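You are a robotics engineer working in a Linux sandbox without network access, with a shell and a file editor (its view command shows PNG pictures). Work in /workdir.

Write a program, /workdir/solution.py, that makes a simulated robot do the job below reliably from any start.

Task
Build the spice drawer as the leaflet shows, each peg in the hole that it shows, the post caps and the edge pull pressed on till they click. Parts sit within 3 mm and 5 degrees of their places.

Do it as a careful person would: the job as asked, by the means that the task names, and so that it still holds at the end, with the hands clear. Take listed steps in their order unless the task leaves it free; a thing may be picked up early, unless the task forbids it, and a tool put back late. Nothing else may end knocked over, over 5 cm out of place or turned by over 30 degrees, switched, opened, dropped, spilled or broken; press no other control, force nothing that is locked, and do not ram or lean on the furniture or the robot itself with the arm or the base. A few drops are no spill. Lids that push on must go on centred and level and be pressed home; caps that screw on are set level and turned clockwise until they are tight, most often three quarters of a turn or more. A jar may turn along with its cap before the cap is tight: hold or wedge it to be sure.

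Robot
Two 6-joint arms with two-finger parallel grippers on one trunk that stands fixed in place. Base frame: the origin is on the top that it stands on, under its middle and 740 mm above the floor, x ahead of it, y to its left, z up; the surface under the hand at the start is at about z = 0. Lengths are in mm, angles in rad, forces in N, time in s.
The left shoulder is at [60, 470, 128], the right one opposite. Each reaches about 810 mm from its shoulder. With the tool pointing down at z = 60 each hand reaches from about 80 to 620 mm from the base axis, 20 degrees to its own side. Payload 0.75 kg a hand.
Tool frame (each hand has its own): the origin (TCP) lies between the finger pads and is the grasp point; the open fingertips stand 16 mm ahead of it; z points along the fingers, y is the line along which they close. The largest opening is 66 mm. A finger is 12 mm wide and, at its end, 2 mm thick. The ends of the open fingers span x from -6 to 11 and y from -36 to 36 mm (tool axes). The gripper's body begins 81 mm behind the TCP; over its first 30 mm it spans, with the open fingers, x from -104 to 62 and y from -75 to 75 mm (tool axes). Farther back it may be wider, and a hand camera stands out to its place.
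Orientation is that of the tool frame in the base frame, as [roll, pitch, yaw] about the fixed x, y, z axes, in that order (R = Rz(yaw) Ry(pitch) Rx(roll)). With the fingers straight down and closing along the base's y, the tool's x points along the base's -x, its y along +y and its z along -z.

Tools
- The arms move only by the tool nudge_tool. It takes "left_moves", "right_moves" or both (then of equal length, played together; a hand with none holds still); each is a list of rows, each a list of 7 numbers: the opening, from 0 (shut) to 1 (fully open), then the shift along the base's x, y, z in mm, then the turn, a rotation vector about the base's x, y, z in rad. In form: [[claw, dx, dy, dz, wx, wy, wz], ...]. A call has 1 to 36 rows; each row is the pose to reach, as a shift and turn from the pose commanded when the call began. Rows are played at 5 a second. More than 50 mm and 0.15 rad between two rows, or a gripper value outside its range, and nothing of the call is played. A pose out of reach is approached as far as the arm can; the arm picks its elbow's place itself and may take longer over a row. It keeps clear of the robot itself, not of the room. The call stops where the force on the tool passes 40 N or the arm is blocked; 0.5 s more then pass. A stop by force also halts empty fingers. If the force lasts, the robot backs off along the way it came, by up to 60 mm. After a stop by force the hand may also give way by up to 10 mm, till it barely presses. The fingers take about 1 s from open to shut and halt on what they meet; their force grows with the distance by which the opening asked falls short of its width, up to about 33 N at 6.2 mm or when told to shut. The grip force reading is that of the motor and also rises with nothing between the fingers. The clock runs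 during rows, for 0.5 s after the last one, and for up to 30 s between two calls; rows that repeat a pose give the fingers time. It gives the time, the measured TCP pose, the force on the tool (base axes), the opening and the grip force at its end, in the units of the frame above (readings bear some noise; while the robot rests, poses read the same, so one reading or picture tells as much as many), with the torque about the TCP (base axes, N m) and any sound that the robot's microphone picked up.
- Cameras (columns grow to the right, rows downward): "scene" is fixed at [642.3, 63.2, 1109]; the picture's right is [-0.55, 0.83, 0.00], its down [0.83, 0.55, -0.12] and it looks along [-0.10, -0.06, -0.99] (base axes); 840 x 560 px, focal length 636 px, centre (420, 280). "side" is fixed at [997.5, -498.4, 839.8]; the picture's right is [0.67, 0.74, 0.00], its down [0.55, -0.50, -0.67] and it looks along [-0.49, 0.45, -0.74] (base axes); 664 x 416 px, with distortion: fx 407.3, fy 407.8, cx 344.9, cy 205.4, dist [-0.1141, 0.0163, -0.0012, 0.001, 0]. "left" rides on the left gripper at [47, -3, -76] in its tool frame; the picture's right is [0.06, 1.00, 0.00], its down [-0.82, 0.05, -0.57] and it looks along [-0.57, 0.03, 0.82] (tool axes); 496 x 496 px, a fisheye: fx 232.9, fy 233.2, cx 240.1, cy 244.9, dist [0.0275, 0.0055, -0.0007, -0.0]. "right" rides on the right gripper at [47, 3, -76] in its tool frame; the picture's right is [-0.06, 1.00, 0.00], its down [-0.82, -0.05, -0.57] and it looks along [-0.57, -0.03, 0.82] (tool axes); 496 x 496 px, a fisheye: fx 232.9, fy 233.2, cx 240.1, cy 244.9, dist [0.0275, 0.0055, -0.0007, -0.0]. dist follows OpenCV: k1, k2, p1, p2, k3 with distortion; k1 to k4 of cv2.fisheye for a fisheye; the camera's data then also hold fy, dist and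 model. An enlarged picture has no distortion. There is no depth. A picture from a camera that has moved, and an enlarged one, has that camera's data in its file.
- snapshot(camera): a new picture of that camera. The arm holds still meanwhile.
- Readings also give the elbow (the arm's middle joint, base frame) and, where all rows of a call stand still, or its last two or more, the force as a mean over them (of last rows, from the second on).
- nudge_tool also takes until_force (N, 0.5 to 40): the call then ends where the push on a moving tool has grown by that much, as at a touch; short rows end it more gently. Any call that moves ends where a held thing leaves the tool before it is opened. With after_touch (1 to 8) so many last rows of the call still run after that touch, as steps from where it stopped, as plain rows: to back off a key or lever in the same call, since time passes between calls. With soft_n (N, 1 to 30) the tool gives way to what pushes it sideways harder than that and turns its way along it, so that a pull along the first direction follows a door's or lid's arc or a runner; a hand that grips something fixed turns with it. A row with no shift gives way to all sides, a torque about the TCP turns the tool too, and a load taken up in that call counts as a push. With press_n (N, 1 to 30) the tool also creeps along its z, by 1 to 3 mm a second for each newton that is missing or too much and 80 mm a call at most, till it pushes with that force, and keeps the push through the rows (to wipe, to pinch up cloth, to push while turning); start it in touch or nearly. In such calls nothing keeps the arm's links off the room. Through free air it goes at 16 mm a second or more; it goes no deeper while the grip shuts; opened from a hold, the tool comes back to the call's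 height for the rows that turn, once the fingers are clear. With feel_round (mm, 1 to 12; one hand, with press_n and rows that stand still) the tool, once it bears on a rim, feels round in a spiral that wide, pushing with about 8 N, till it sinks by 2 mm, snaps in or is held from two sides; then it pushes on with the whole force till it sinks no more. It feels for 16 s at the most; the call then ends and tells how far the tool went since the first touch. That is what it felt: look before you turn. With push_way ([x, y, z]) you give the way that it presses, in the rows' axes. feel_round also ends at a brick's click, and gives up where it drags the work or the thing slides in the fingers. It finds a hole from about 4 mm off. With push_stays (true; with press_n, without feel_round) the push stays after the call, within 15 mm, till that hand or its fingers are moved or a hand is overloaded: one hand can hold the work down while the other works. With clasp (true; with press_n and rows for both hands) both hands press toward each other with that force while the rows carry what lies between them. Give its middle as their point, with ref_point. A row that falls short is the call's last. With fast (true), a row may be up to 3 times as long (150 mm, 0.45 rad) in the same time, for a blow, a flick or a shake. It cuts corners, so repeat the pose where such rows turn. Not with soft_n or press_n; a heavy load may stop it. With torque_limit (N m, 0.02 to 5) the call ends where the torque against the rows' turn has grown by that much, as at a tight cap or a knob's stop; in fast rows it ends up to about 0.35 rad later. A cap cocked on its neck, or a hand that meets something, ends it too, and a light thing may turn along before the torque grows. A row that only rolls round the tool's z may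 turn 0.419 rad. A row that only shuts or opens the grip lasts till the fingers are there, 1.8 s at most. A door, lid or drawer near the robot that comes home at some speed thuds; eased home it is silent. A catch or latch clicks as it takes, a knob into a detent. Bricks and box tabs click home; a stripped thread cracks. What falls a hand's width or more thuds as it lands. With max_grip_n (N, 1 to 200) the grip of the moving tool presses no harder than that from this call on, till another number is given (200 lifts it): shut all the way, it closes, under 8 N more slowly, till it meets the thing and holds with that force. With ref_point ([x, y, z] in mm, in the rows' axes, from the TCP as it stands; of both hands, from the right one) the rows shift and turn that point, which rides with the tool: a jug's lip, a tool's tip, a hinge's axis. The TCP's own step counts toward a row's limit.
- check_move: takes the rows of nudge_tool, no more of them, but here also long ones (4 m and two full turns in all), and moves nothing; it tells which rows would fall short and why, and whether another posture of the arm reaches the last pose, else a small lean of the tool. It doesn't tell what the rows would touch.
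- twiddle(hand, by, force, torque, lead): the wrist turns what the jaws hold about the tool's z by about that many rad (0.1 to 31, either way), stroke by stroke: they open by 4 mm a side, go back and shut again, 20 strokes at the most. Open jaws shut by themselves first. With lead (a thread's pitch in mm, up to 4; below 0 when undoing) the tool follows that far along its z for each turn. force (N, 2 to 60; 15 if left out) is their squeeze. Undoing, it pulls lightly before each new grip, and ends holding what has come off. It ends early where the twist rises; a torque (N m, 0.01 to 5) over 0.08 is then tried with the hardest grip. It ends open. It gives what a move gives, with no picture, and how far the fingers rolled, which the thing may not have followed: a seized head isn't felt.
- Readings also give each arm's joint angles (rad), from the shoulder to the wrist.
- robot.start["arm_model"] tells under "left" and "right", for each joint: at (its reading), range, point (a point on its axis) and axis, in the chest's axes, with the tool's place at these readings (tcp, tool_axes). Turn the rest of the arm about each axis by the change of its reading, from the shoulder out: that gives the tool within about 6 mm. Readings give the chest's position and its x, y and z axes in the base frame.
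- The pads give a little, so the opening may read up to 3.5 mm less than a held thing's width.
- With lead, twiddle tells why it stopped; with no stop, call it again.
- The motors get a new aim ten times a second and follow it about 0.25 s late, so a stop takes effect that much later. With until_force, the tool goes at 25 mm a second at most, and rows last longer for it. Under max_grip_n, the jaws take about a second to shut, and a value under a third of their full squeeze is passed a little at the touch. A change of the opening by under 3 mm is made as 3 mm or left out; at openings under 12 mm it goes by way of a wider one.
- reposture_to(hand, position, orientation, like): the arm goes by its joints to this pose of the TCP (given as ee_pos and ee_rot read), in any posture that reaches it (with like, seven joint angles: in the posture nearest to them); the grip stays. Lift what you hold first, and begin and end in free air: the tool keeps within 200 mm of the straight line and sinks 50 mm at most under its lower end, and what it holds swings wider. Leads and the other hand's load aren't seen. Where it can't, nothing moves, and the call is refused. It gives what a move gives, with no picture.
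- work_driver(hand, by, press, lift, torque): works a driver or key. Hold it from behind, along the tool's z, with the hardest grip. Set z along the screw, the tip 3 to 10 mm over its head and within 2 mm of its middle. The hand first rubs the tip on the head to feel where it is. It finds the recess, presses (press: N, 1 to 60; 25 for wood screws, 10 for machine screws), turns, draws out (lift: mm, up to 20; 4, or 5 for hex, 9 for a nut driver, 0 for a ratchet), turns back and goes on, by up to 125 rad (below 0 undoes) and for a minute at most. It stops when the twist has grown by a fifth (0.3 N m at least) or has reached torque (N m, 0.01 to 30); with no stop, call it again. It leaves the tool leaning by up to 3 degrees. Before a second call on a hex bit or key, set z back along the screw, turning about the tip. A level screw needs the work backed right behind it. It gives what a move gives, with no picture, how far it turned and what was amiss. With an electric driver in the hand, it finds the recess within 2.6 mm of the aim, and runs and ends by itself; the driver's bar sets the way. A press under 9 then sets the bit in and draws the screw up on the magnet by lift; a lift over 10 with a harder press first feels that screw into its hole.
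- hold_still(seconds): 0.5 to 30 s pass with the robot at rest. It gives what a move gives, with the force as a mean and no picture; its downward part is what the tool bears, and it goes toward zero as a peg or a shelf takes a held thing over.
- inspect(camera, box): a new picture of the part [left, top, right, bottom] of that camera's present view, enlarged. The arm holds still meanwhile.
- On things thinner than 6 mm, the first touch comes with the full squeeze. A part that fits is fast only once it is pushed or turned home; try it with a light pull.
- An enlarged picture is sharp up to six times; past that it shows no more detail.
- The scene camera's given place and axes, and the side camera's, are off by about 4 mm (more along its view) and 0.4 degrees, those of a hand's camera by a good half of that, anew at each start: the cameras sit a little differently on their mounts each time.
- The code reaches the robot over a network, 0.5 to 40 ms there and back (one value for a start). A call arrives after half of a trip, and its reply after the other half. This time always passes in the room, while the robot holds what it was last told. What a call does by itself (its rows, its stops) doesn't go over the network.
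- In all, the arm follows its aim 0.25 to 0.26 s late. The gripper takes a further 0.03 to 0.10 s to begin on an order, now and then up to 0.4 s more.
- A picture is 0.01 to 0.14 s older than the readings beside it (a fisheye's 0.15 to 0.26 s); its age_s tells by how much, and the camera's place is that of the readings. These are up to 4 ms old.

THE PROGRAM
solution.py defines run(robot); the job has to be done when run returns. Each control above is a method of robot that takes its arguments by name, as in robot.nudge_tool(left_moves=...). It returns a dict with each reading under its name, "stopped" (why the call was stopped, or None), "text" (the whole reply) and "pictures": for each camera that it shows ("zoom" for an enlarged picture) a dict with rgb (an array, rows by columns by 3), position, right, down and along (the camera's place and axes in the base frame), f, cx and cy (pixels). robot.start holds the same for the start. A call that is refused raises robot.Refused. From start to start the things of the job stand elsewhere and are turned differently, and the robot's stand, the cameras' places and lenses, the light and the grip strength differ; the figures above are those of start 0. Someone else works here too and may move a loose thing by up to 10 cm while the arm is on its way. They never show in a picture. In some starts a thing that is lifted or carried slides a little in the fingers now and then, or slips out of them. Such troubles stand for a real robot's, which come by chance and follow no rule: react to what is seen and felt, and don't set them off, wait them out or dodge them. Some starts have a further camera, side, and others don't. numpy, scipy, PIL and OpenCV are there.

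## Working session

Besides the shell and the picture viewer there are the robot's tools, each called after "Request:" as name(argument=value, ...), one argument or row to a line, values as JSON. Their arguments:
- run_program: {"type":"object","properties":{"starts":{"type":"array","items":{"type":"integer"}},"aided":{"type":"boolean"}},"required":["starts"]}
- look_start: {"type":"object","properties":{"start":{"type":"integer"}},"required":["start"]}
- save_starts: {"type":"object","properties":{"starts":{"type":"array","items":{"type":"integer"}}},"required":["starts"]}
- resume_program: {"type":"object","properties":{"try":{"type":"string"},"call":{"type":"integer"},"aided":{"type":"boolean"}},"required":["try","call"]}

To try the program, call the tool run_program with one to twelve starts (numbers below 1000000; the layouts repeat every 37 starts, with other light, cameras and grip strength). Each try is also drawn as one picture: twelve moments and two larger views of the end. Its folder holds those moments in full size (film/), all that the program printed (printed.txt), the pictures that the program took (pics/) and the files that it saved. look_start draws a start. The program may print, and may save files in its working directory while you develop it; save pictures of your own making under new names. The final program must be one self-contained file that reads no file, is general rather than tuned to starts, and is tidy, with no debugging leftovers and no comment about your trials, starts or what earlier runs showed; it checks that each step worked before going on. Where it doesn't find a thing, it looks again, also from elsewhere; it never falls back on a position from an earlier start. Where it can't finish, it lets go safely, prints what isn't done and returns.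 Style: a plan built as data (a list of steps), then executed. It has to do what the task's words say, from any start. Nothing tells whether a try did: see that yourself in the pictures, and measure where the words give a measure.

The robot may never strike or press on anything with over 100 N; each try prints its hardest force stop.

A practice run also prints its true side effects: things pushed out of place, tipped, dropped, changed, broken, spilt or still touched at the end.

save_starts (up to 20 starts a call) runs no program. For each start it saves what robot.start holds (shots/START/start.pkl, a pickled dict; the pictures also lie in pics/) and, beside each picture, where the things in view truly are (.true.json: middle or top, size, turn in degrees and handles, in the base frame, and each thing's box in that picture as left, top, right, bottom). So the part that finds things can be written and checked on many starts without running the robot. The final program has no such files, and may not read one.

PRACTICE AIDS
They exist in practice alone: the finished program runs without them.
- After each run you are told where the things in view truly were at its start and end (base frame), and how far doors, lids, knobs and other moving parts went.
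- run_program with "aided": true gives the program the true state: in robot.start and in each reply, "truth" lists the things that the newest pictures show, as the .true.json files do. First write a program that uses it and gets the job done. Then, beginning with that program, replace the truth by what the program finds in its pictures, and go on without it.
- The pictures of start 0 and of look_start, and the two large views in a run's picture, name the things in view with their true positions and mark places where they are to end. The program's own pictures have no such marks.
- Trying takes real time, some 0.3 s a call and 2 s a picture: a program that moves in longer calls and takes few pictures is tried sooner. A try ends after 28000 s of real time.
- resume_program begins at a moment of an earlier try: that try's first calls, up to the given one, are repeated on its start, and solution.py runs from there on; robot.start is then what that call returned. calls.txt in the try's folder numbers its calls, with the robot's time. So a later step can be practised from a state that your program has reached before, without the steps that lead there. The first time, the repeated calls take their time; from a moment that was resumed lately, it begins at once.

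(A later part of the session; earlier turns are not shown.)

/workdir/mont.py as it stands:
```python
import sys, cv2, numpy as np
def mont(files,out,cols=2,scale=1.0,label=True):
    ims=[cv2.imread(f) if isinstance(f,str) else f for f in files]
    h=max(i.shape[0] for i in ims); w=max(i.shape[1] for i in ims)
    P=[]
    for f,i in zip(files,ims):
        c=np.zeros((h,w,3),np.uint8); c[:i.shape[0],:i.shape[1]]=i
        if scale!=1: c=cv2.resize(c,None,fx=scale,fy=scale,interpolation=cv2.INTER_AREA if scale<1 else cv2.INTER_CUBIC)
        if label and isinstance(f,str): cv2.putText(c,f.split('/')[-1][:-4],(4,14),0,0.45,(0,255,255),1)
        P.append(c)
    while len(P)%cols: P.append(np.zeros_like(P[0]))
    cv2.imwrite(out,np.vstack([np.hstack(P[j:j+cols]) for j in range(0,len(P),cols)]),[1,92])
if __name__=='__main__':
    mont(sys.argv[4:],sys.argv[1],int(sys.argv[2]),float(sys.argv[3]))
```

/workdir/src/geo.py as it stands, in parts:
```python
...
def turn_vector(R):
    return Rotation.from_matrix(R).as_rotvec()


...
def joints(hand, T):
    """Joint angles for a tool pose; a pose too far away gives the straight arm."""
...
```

```bash
cd /workdir; cat > /tmp/b.py <<'E'
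import sys; sys.path.insert(0,'/workdir')
from dev import *
np.set_printoptions(precision=1)
R=pickle.load(open('runs/010_start2/data.pkl','rb'))
q0=joints('left',R[0][1]); last=R[0][2]
for i,(ax,T,q,M,F,tq) in enumerate(R):
    if np.abs(q-last).max()>.0025 or i%40==0:
        print(ax,i%40,'dq',np.round(1000*(q-last)).astype(int),'q-cmd',np.round(1000*(q-joints('left',T))).astype(int),'rpy',1000*Rotation.from_matrix(T[:3,:3]).as_euler('xyz'),'rv',1000*turn_vector(T[:3,:3]),T[0,3])
    last=q
E
python3 /tmp/b.py
```

```text
3 0 dq [0 0 0 0 0 0] q-cmd [ 0 22  5 -6 -2  6] rpy [3140.6  779.3 2340.9] rv [ 933.4 2206.9 -382.4] 520.0
3 1 dq [0 0 2 8 0 0] q-cmd [ 0 22  8  0 -3  7] rpy [3139.6  778.6 2340.2] rv [ 933.9 2207.2 -381.3] 520.0
3 3 dq [ 0  0  0  2  4 -1] q-cmd [ 1 22  9 -1 -1  8] rpy [3137.7  777.1 2338.8] rv [ 935.  2208.  -379.2] 520.0
3 10 dq [ 0 -1  0 12  7 -6] q-cmd [ 2 19 14  0 -1 10] rpy [3130.9  772.1 2334.1] rv [ 938.8 2210.7 -371.7] 520.0
3 16 dq [ 0  0 -2  0 12  0] q-cmd [  4  18  17 -10   6  16] rpy [3125.1  767.7 2330.1] rv [ 942.  2212.9 -365.2] 520.0
3 21 dq [ -2   0   0  30   3 -27] q-cmd [ 3 17 18 13  4 -7] rpy [3120.4  764.1 2326.8] rv [ 944.6 2214.8 -359.9] 520.0
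3 23 dq [ 0  1 -5  0  4  0] q-cmd [ 3 17 15 10  5 -5] rpy [3118.5  762.6 2325.5] rv [ 945.7 2215.5 -357.7] 520.0
3 30 dq [  0   0   0 -11   8   8] q-cmd [ 4 15 18 -9  6  9] rpy [3111.9  757.5 2320.9] rv [ 949.4 2218.2 -350.2] 520.0
3 31 dq [ 0  0  0 16  2 -7] q-cmd [ 4 15 19  5  7  2] rpy [3110.9  756.8 2320.3] rv [ 949.9 2218.5 -349.1] 520.0
4 0 dq [  0   0  10 -49 -35  23] q-cmd [ -3  22   1   8   7 -10] rpy [-3140.6   779.3  2342.3] rv [ 932.9 2207.4 -384. ] 520.0
4 3 dq [ 0  0  0 -2  0  3] q-cmd [-4 22  4  9  3 -8] rpy [-3137.6   777.2  2344.4] rv [ 932.9 2210.1 -385.6] 520.0
4 4 dq [  0   0   2 -10   2   9] q-cmd [-4 21  6  0  4  0] rpy [-3136.6   776.5  2345.1] rv [ 932.9 2211.  -386.2] 520.0
4 8 dq [ 1  0  0 -2  0  3] q-cmd [-4 20 10  1 -1  2] rpy [-3132.6   773.7  2347.9] rv [ 932.9 2214.6 -388.4] 520.0
4 11 dq [ 0  0  0 -4  5  0] q-cmd [-5 19 12  0  0  1] rpy [-3129.6   771.6  2350. ] rv [ 932.9 2217.3 -390. ] 520.0
4 14 dq [ 0  0  0 -7  7  5] q-cmd [-3 18 14 -6  3  7] rpy [-3126.6   769.5  2352.1] rv [ 932.9 2220.  -391.7] 520.0
4 18 dq [ 0  0  0  3 10 -5] q-cmd [-4 17 16 -1  8  3] rpy [-3122.7   766.7  2354.8] rv [ 932.8 2223.7 -393.8] 520.0
4 29 dq [  3   0  -3 -21   9  14] q-cmd [ -1  14  17 -13   4  11] rpy [-3111.9   758.9  2362.2] rv [ 932.8 2233.6 -399.9] 520.0
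4 34 dq [ 0  0 -2  3  5 -7] q-cmd [-2 12 19 -7  2  6] rpy [-3107.1   755.3  2365.5] rv [ 932.8 2238.1 -402.6] 520.0
5 0 dq [  0  -2  11  33 -38  -9] q-cmd [ 5 23 -1 -3 13  9] rpy [-3141.6   780.   2342.6] rv [ 931.7 2206.9 -383. ] 520.0
5 4 dq [ -1   0   2  16  -7 -23] q-cmd [ 5 23  2  6  4 -4] rpy [3141.6  780.  2346.6] rv [ 927.2 2208.4 -381.1] 520.0
5 5 dq [ 0  0  4  0 -2  0] q-cmd [ 6 23  6  4  3 -1] rpy [-3141.6   780.   2347.6] rv [ 926.1 2208.8 -380.7] 520.0
5 14 dq [ -2   0   0  15   6 -24] q-cmd [ 4 23  6  5  8 -3] rpy [-3141.6   780.   2356.6] rv [ 915.8 2212.2 -376.5] 520.0
5 19 dq [ 0  0  0  2 -2 -4] q-cmd [ 6 22  6 -2  7  5] rpy [3141.6  780.  2361.6] rv [ 910.1 2214.1 -374.1] 520.0
5 25 dq [ -3   0   0  19  -2 -22] q-cmd [ 4 23  6  6  6 -2] rpy [3141.6  780.  2367.6] rv [ 903.3 2216.4 -371.3] 520.0
5 27 dq [-2  0  0  2  0 -4] q-cmd [ 3 23  8  5  6 -1] rpy [3141.6  780.  2369.6] rv [ 901.  2217.1 -370.4] 520.0
5 35 dq [  0   0   2  15  -5 -19] q-cmd [ 3 23  7  7  2 -4] rpy [3141.6  780.  2377.6] rv [ 891.9 2220.1 -366.6] 520.0
0 0 dq [  2   0   0 -64   7  89] q-cmd [-6 21 10  8  3 -3] rpy [3141.6  780.  2341.6] rv [ 932.9 2206.5 -383.5] 520.2
0 8 dq [ 3  2  0 -4  2  2] q-cmd [-5 17 17  6  2 -4] rpy [3141.6  780.  2341.6] rv [ 932.9 2206.5 -383.5] 521.8
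0 22 dq [ 2  0 -2 -4  1  3] q-cmd [-4 10 22  5 -2 -3] rpy [3141.6  780.  2341.6] rv [ 932.9 2206.5 -383.5] 524.6
0 24 dq [0 1 0 0 4 0] q-cmd [-3 10 24  6  1 -3] rpy [3141.6  780.  2341.6] rv [ 932.9 2206.5 -383.5] 525.0
0 32 dq [ 0  4 -3  0  0  0] q-cmd [-5  9 21  6  0 -4] rpy [3141.6  780.  2341.6] rv [ 932.9 2206.5 -383.5] 526.6
0 35 dq [ 0  2 -4  0  2  0] q-cmd [-5 10 18  7  2 -5] rpy [3141.6  780.  2341.6] rv [ 932.9 2206.5 -383.5] 527.2
```

```bash
cd /workdir && ls -la . src exp v | head -120 && wc -l src/*.py && cat b.sh
```

```text
.:
total 68
drwxr-xr-x 10 agent agent  4096 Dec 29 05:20 .
drwxr-xr-x 22 root  root   4096 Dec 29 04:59 ..
drwxr-xr-x  2 agent agent  4096 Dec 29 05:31 __pycache__
-rwxr-xr-x  1 agent agent    83 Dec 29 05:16 b.sh
-rw-r--r--  1 agent agent  1593 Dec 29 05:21 dev.py
drwxr-xr-x  2 agent agent  4096 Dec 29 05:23 exp
-rw-r--r--  1 agent agent   808 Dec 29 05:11 mont.py
drwxr-xr-x  2 agent agent  4096 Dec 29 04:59 pics
drwxr-xr-x 11 agent agent  4096 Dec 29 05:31 runs
drwxr-xr-x 39 agent agent  4096 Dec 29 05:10 shots
-rw-r--r--  1 agent agent 14582 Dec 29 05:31 solution.py
drwxr-xr-x  2 agent agent  4096 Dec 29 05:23 src
drwxr-xr-x  3 agent agent  4096 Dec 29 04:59 start0
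drwxr-xr-x  2 agent agent  4096 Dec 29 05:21 v

exp:
total 20
drwxr-xr-x  2 agent agent 4096 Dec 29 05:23 .
drwxr-xr-x 10 agent agent 4096 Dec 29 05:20 ..
-rw-r--r--  1 agent agent 1611 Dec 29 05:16 base.py
-rw-r--r--  1 agent agent 1144 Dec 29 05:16 e1.py
-rw-r--r--  1 agent agent  838 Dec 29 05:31 e2.py

src:
total 44
drwxr-xr-x  2 agent agent  4096 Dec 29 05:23 .
drwxr-xr-x 10 agent agent  4096 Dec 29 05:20 ..
-rw-r--r--  1 agent agent  6122 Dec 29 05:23 arm.py
-rw-r--r--  1 agent agent  3748 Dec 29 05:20 cam.py
-rw-r--r--  1 agent agent 10793 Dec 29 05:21 fit.py
-rw-r--r--  1 agent agent  3874 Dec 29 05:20 geo.py
-rw-r--r--  1 agent agent  4822 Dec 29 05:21 shapes.py

v:
total 5032
drwxr-xr-x  2 agent agent   4096 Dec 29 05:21 .
drwxr-xr-x 10 agent agent   4096 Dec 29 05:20 ..
-rw-r--r--  1 agent agent 466221 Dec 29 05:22 a.jpg
-rw-r--r--  1 agent agent 382745 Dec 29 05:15 b.jpg
-rw-r--r--  1 agent agent 194097 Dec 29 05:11 c.jpg
-rw-r--r--  1 agent agent  87808 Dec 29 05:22 cal.pkl
-rw-r--r--  1 agent agent 629661 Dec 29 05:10 m0.jpg
-rw-r--r--  1 agent agent 667727 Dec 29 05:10 m12.jpg
-rw-r--r--  1 agent agent 671647 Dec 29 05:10 m18.jpg
-rw-r--r--  1 agent agent 681148 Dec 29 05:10 m24.jpg
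-rw-r--r--  1 agent agent 667159 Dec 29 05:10 m30.jpg
-rw-r--r--  1 agent agent 677537 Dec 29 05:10 m6.jpg
  145 src/arm.py
   77 src/cam.py
  206 src/fit.py
  138 src/geo.py
   91 src/shapes.py
  657 total
#!/bin/bash
cd /workdir; cat "$@" > solution.py; python3 -m py_compile solution.py
```

```bash
cd /workdir && cat src/geo.py src/cam.py src/arm.py
```

```text
import time

import cv2
import numpy as np
from scipy import ndimage
from scipy.spatial.transform import Rotation

# ---------------------------------------------------------------- poses

UP = np.array([0.0, 0.0, 1.0])
DEG = np.pi / 180


def unit(v):
    v = np.asarray(v, float)
    return v / np.linalg.norm(v)


def turn(vector):
    return cv2.Rodrigues(np.asarray(vector, float))[0]


def turn_vector(R):
    return Rotation.from_matrix(R).as_rotvec()


def rot_x(a):
    return turn([a, 0, 0])


def rot_y(a):
    return turn([0, a, 0])


def rot_z(a):
    return turn([0, 0, a])


def pose(p=(0, 0, 0), R=None):
    T = np.eye(4)
    T[:3, 3] = p
    if R is not None:
        T[:3, :3] = R
    return T


def flat_pose(x, y, z, yaw):
    return pose((x, y, z), rot_z(yaw))


def inv(T):
    return pose(-T[:3, :3].T @ T[:3, 3], T[:3, :3].T)


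def apply(T, points):
    return np.asarray(points, float) @ T[:3, :3].T + T[:3, 3]


def shifted(T, d):
    return pose(T[:3, 3] + d, T[:3, :3])


def small_pose(d):
    return pose(d[:3], turn(d[3:]))


def as_vector(T):
    return np.r_[T[:3, 3], turn_vector(T[:3, :3])]


def yaw_of(T):
    return np.arctan2(T[1, 0], T[0, 0])


def wrap(a, period=2 * np.pi):
    return (a + period / 2) % period - period / 2


def gap(A, B):
    """Distance and angle between two poses."""
    return np.linalg.norm(A[:3, 3] - B[:3, 3]), np.linalg.norm(turn_vector(A[:3, :3].T @ B[:3, :3]))


def blend(A, B, s):
    w = turn_vector(B[:3, :3] @ A[:3, :3].T)
    return pose(A[:3, 3] + s * (B[:3, 3] - A[:3, 3]), turn(s * w) @ A[:3, :3])


def tool_pose(point, heading, pitch, roll=0.0):
    """The tool at a point, leaning from straight down by pitch so that it points along heading."""
    return pose(point, rot_z(heading) @ rot_y(np.pi - pitch) @ rot_z(roll))


# ---------------------------------------------------------------- arm kinematics

SHOULDER = {"left": np.array([60.0, 470.0, 128.0]), "right": np.array([60.0, -470.0, 128.0])}
UPPER_ARM, FOREARM, HAND_LENGTH, ELBOW_SET = np.hypot(300, 59.55), 300.0, 199.7, np.arctan2(59.55, 300)
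JOINT_LOW = np.array([-3.0, -1.75, 0.25, -3.0, -1.78, -3.0])
JOINT_HIGH = np.array([3.0, 1.2, 3.05, 3.0, 2.15, 3.0])


def arm_frames(hand, q):
    """The frames of the six joints and of the tool."""
    waist = pose(SHOULDER[hand], rot_z(q[0]))
    upper = waist @ pose(R=rot_y(q[1] + ELBOW_SET))
    elbow = upper @ pose((0, 0, UPPER_ARM), rot_y(q[2] - ELBOW_SET))
    fore = elbow @ pose((0, 0, FOREARM), rot_z(q[3]))
    wrist = fore @ pose(R=rot_y(q[4]))
    tool = wrist @ pose((0, 0, HAND_LENGTH), rot_z(q[5]))
    return waist, upper, elbow, fore, wrist, tool


def forward(hand, q):
    return arm_frames(hand, q)[-1]


def stretch(hand, T):
    """Distance from the shoulder to the wrist with the tool at T."""
    return np.linalg.norm(T[:3, 3] - HAND_LENGTH * T[:3, 2] - SHOULDER[hand])


def joints(hand, T):
    """Joint angles for a tool pose; a pose too far away gives the straight arm."""
    d = T[:3, 3] - HAND_LENGTH * T[:3, 2] - SHOULDER[hand]
    waist = np.arctan2(d[1], d[0])
    bend = np.arccos(np.clip((d @ d - UPPER_ARM ** 2 - FOREARM ** 2) / (2 * UPPER_ARM * FOREARM), -1, 1))
    upper = np.arctan2(np.hypot(d[0], d[1]), d[2]) - np.arctan2(FOREARM * np.sin(bend), UPPER_ARM + FOREARM * np.cos(bend))
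    W = (rot_z(waist) @ rot_y(upper + bend)).T @ T[:3, :3]
    return np.array([waist, upper - ELBOW_SET, bend + ELBOW_SET, np.arctan2(W[1, 2], W[0, 2]),
                     np.arccos(np.clip(W[2, 2], -1, 1)), np.arctan2(W[2, 1], -W[2, 0])])


def jacobian(hand, q):
    """Shift and turn of the tool, in base axes, for each joint."""
    frames = arm_frames(hand, q)
    tip = frames[-1][:3, 3]
    axes = [F[:3, k] for F, k in zip(frames, (2, 1, 1, 2, 1, 2))]
    return np.array([np.r_[np.cross(a, tip - F[:3, 3]), a] for a, F in zip(axes, frames)]).T


# ---------------------------------------------------------------- pictures

class View:
    """One picture with its lens; T is the pose given for its camera (x right, y down, z ahead)."""

    def __init__(self, picture):
        self.rgb = np.ascontiguousarray(picture["rgb"][..., :3])
        self.f, self.cx, self.cy = picture["f"], picture["cx"], picture["cy"]
        self.fy = picture.get("fy", self.f)
        self.fisheye = picture.get("model") == "fisheye"
        self.dist = np.asarray(picture["dist"], float) if "dist" in picture else None
        u, _, vt = np.linalg.svd(np.array([picture[k] for k in ("right", "down", "along")], float).T)
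        self.T = pose(picture["position"], u @ vt)
        self.height, self.width = self.rgb.shape[:2]
        self._smooth = {}

    def project(self, X):
        """Pixel indices of points given in the camera's frame."""
        X = np.asarray(X, float)
        if self.fisheye:
            r = np.maximum(np.hypot(X[..., 0], X[..., 1]), 1e-9)
            a = np.arctan2(r, X[..., 2])
            k = self.dist
            s = a * (1 + a ** 2 * (k[0] + a ** 2 * (k[1] + a ** 2 * (k[2] + a ** 2 * k[3])))) / r
            x, y = X[..., 0] * s, X[..., 1] * s
        else:
            z = np.maximum(X[..., 2], 1e-3)
            x, y = X[..., 0] / z, X[..., 1] / z
            if self.dist is not None:
                k1, k2, p1, p2, k3 = self.dist
                r2 = np.minimum(x * x + y * y, 2.0)
                s = 1 + r2 * (k1 + r2 * (k2 + r2 * k3))
                x, y = x * s + 2 * p1 * x * y + p2 * (r2 + 2 * x * x), y * s + p1 * (r2 + 2 * y * y) + 2 * p2 * x * y
        return np.stack([self.f * x + self.cx - 0.5, self.fy * y + self.cy - 0.5], -1)

    def rays(self, uv):
        """Directions, in the camera's frame, of pixel indices."""
        uv = np.asarray(uv, float)
        x, y = (uv[..., 0] + 0.5 - self.cx) / self.f, (uv[..., 1] + 0.5 - self.cy) / self.fy
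        if not self.fisheye:
            return np.stack([x, y, np.ones_like(x)], -1)
        r = np.maximum(np.hypot(x, y), 1e-9)
        a, k = r.copy(), self.dist
        for _ in range(6):
            a = r / (1 + a ** 2 * (k[0] + a ** 2 * (k[1] + a ** 2 * (k[2] + a ** 2 * k[3]))))
        return np.stack([x / r * np.sin(a), y / r * np.sin(a), np.cos(a)], -1)

    def inside(self, uv, margin=0):
        ok = ((uv[..., 0] >= margin) & (uv[..., 0] <= self.width - 1 - margin)
              & (uv[..., 1] >= margin) & (uv[..., 1] <= self.height - 1 - margin))
        if self.fisheye:
            ok &= np.hypot(uv[..., 0] - self.cx, uv[..., 1] - self.cy) < 1.04 * self.f - margin
        return ok

    def smooth(self, sigma):
        """The picture blurred, on a scale on which steps in dark and in light parts weigh alike."""
        if sigma not in self._smooth:
            self._smooth[sigma] = cv2.GaussianBlur(np.log(self.rgb.astype(np.float32) + 25), (0, 0), sigma)
        return self._smooth[sigma]


def sample(image, uv):
    """Values of an image at pixel indices of any shape."""
    flat = np.asarray(uv, np.float32).reshape(-1, 2)
    count = len(flat)
    flat = np.vstack([flat, np.zeros((-count % 512 or (512 if count == 0 else 0), 2), np.float32)]).reshape(-1, 512, 2)
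    out = cv2.remap(image, flat, None, cv2.INTER_LINEAR, borderMode=cv2.BORDER_REPLICATE)
    return out.reshape((-1,) + image.shape[2:])[:count].reshape(np.shape(uv)[:-1] + image.shape[2:])


def plan_view(view, camera, frame, xs, ys, z=0.0):
    """The plane at height z of a frame as a map: rows follow xs, columns follow ys."""
    grid = np.stack(np.broadcast_arrays(xs[:, None], ys[None, :], z), -1)
    uv = view.project(apply(inv(camera) @ frame, grid))
    return sample(view.rgb, uv), view.inside(uv)


# ---------------------------------------------------------------- the arms

class Link:
    """The robot's controls, with the latest readings."""

    def __init__(self, robot):
        self.robot, self.now = robot, dict(robot.start)

    def call(self, name, **arguments):
        reply = getattr(self.robot, name)(**arguments)
        self.now.update(reply)
        return reply

    def picture(self, camera, box=None):
        if box is None:
            return View(self.robot.snapshot(camera=camera)["pictures"][camera])
        return View(self.robot.inspect(camera=camera, box=[int(round(b)) for b in box])["pictures"]["zoom"])


class Arm:
    """One arm. Poses given to it are true ones: it learns how its readings err, and allows for its joints' friction."""

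    ERROR_SPREAD = np.r_[np.array([1.5, 1.0, 1.0, 3, 3, 4]) * DEG, 6, 6, 3, 2.0, 2.0, 2.5, np.full(3, 0.25 * DEG)]
    FINE = np.array([0.4, 0.4, 0.6, 1.5, 1.0, 2.0]) * 1e-3

    def __init__(self, link, hand):
        self.link, self.hand = link, hand
        self.mount = inv(self.read_pose()) @ View(link.now["pictures"][hand]).T
        self.error, self.sightings = np.zeros(15), []
        self.aim, self.claw = self.q, 1.0
        self.sag, self.friction = np.zeros(6), np.array([4, 13, 9, 8, 8, 8]) * 1e-3
        self.stopped, self.sound = None, ""

    def reading(self, name):
        return self.link.now[f"{self.hand}_{name}"]

    def read_pose(self):
        return pose(self.reading("ee_pos"), Rotation.from_euler("xyz", self.reading("ee_rot")).as_matrix())

    @property
    def q(self):
        return joints(self.hand, self.read_pose())

    @property
    def width(self):
        return self.reading("width")

    def tool_at(self, q, error=None):
        error = self.error if error is None else error
        return shifted(forward(self.hand, q + error[:6]), error[6:9])

    def camera_in_tool(self, error=None):
        return self.mount @ small_pose((self.error if error is None else error)[9:])

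    @property
    def tool(self):
        return self.tool_at(self.q)

    @property
    def camera(self):
        return self.tool @ self.camera_in_tool()

    def joints_for(self, T):
        return joints(self.hand, shifted(T, -self.error[6:9])) - self.error[:6]

    def learn(self, camera, spread):
        """Takes in where the camera was seen to be, and fits the errors of the readings anew."""
        floor = np.diag(np.r_[0.5, 0.5, 0.5, np.full(3, 0.12 * DEG)] ** 2)
        self.sightings.append((self.q, inv(camera), np.linalg.cholesky(np.linalg.inv(spread + floor)).T))
        self.sightings = self.sightings[:8] + self.sightings[8:][-16:]

        def misses(error):
            mount = self.camera_in_tool(error)
            return np.array([W @ as_vector(back @ self.tool_at(q, error) @ mount) for q, back, W in self.sightings])

        for _ in range(2):
            r = misses(self.error)
            J = np.stack([(misses(self.error + d) - r) * 1e3 for d in np.diag(self.ERROR_SPREAD * 1e-3)], -1)
            w = 1 / (1 + (r ** 2).sum(1) / 20) if len(r) > 4 else np.ones(len(r))
            H = np.einsum("n,nij,nik->jk", w, J, J) + np.eye(15)
            g = np.einsum("n,nij,ni->j", w, J, r) + self.error / self.ERROR_SPREAD
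            self.error = self.error - np.linalg.solve(H, g) * self.ERROR_SPREAD

    def rows(self, aims, claws):
        start = forward(self.hand, self.aim)
        poses = [forward(self.hand, q) for q in aims]
        return [[float(v) for v in (claw, *(T[:3, 3] - start[:3, 3]), *turn_vector(T[:3, :3] @ start[:3, :3].T))]
                for T, claw in zip(poses, claws)]

    def play(self, aims, claw=None, **options):
        """Sends joint aims, one a row; says whether they were played to the end."""
        self.claw = self.claw if claw is None else claw
        self.sound, last, fine = "", self.aim, []
        for q in aims:
            distance, angle = gap(forward(self.hand, last), forward(self.hand, q))
            count = int(max(distance / 45, angle / 0.135)) + 1
            fine += [last + (q - last) * (i + 1) / count for i in range(count)]
            last = q
        aims = fine
        for i in range(0, len(aims), 36):
            part = aims[i:i + 36]
            reply = self.link.call("nudge_tool", **{self.hand + "_moves": self.rows(part, [self.claw] * len(part))}, **options)
            self.stopped = reply["stopped"]
            self.sound += reply["text"]
            self.aim = self.q - self.sag if self.stopped else part[-1]
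            if self.stopped:
                return False
        return True

    def track(self, poses, speed):
        """Joint angles along straight lines through the poses, a row apart."""
        path, T = [], self.tool
        for goal in poses:
            distance, angle = gap(T, goal)
            count = int(max(1, np.ceil(distance / speed), np.ceil(angle / min(0.12, speed / 150))))
            path += [self.joints_for(blend(T, goal, (i + 1) / count)) for i in range(count)]
            T = goal
        return path

    def follow(self, path, rest=2, relax=True, **options):
        """Leads each joint along the path by as much as its friction holds it back."""
        before, aims = self.q, []
        last, lead = before, self.aim + self.sag - before
        for q in path:
            moving = np.abs(q - last) > self.FINE
            lead = np.where(moving, np.sign(q - last) * self.friction, np.clip(lead, -self.friction / 2, self.friction / 2))
            last = np.where(moving, q, last)
            aims.append(self.reachable(last + lead - self.sag))
        aims += [aims[-1]] * rest
        pushed = aims[-1]
        if relax:
            aims.append(self.reachable(pushed - 0.8 * lead))
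        done = self.play(aims, **options)
        if done:
            self.sag = self.sag + np.where(np.abs(lead) >= self.friction, self.q - (pushed + self.sag - lead), 0)
        return done

    @staticmethod
    def reachable(q):
        return np.clip(q, JOINT_LOW, JOINT_HIGH)

    def go(self, *poses, speed=35, **options):
        return self.follow(self.track(poses, speed), **options)
```

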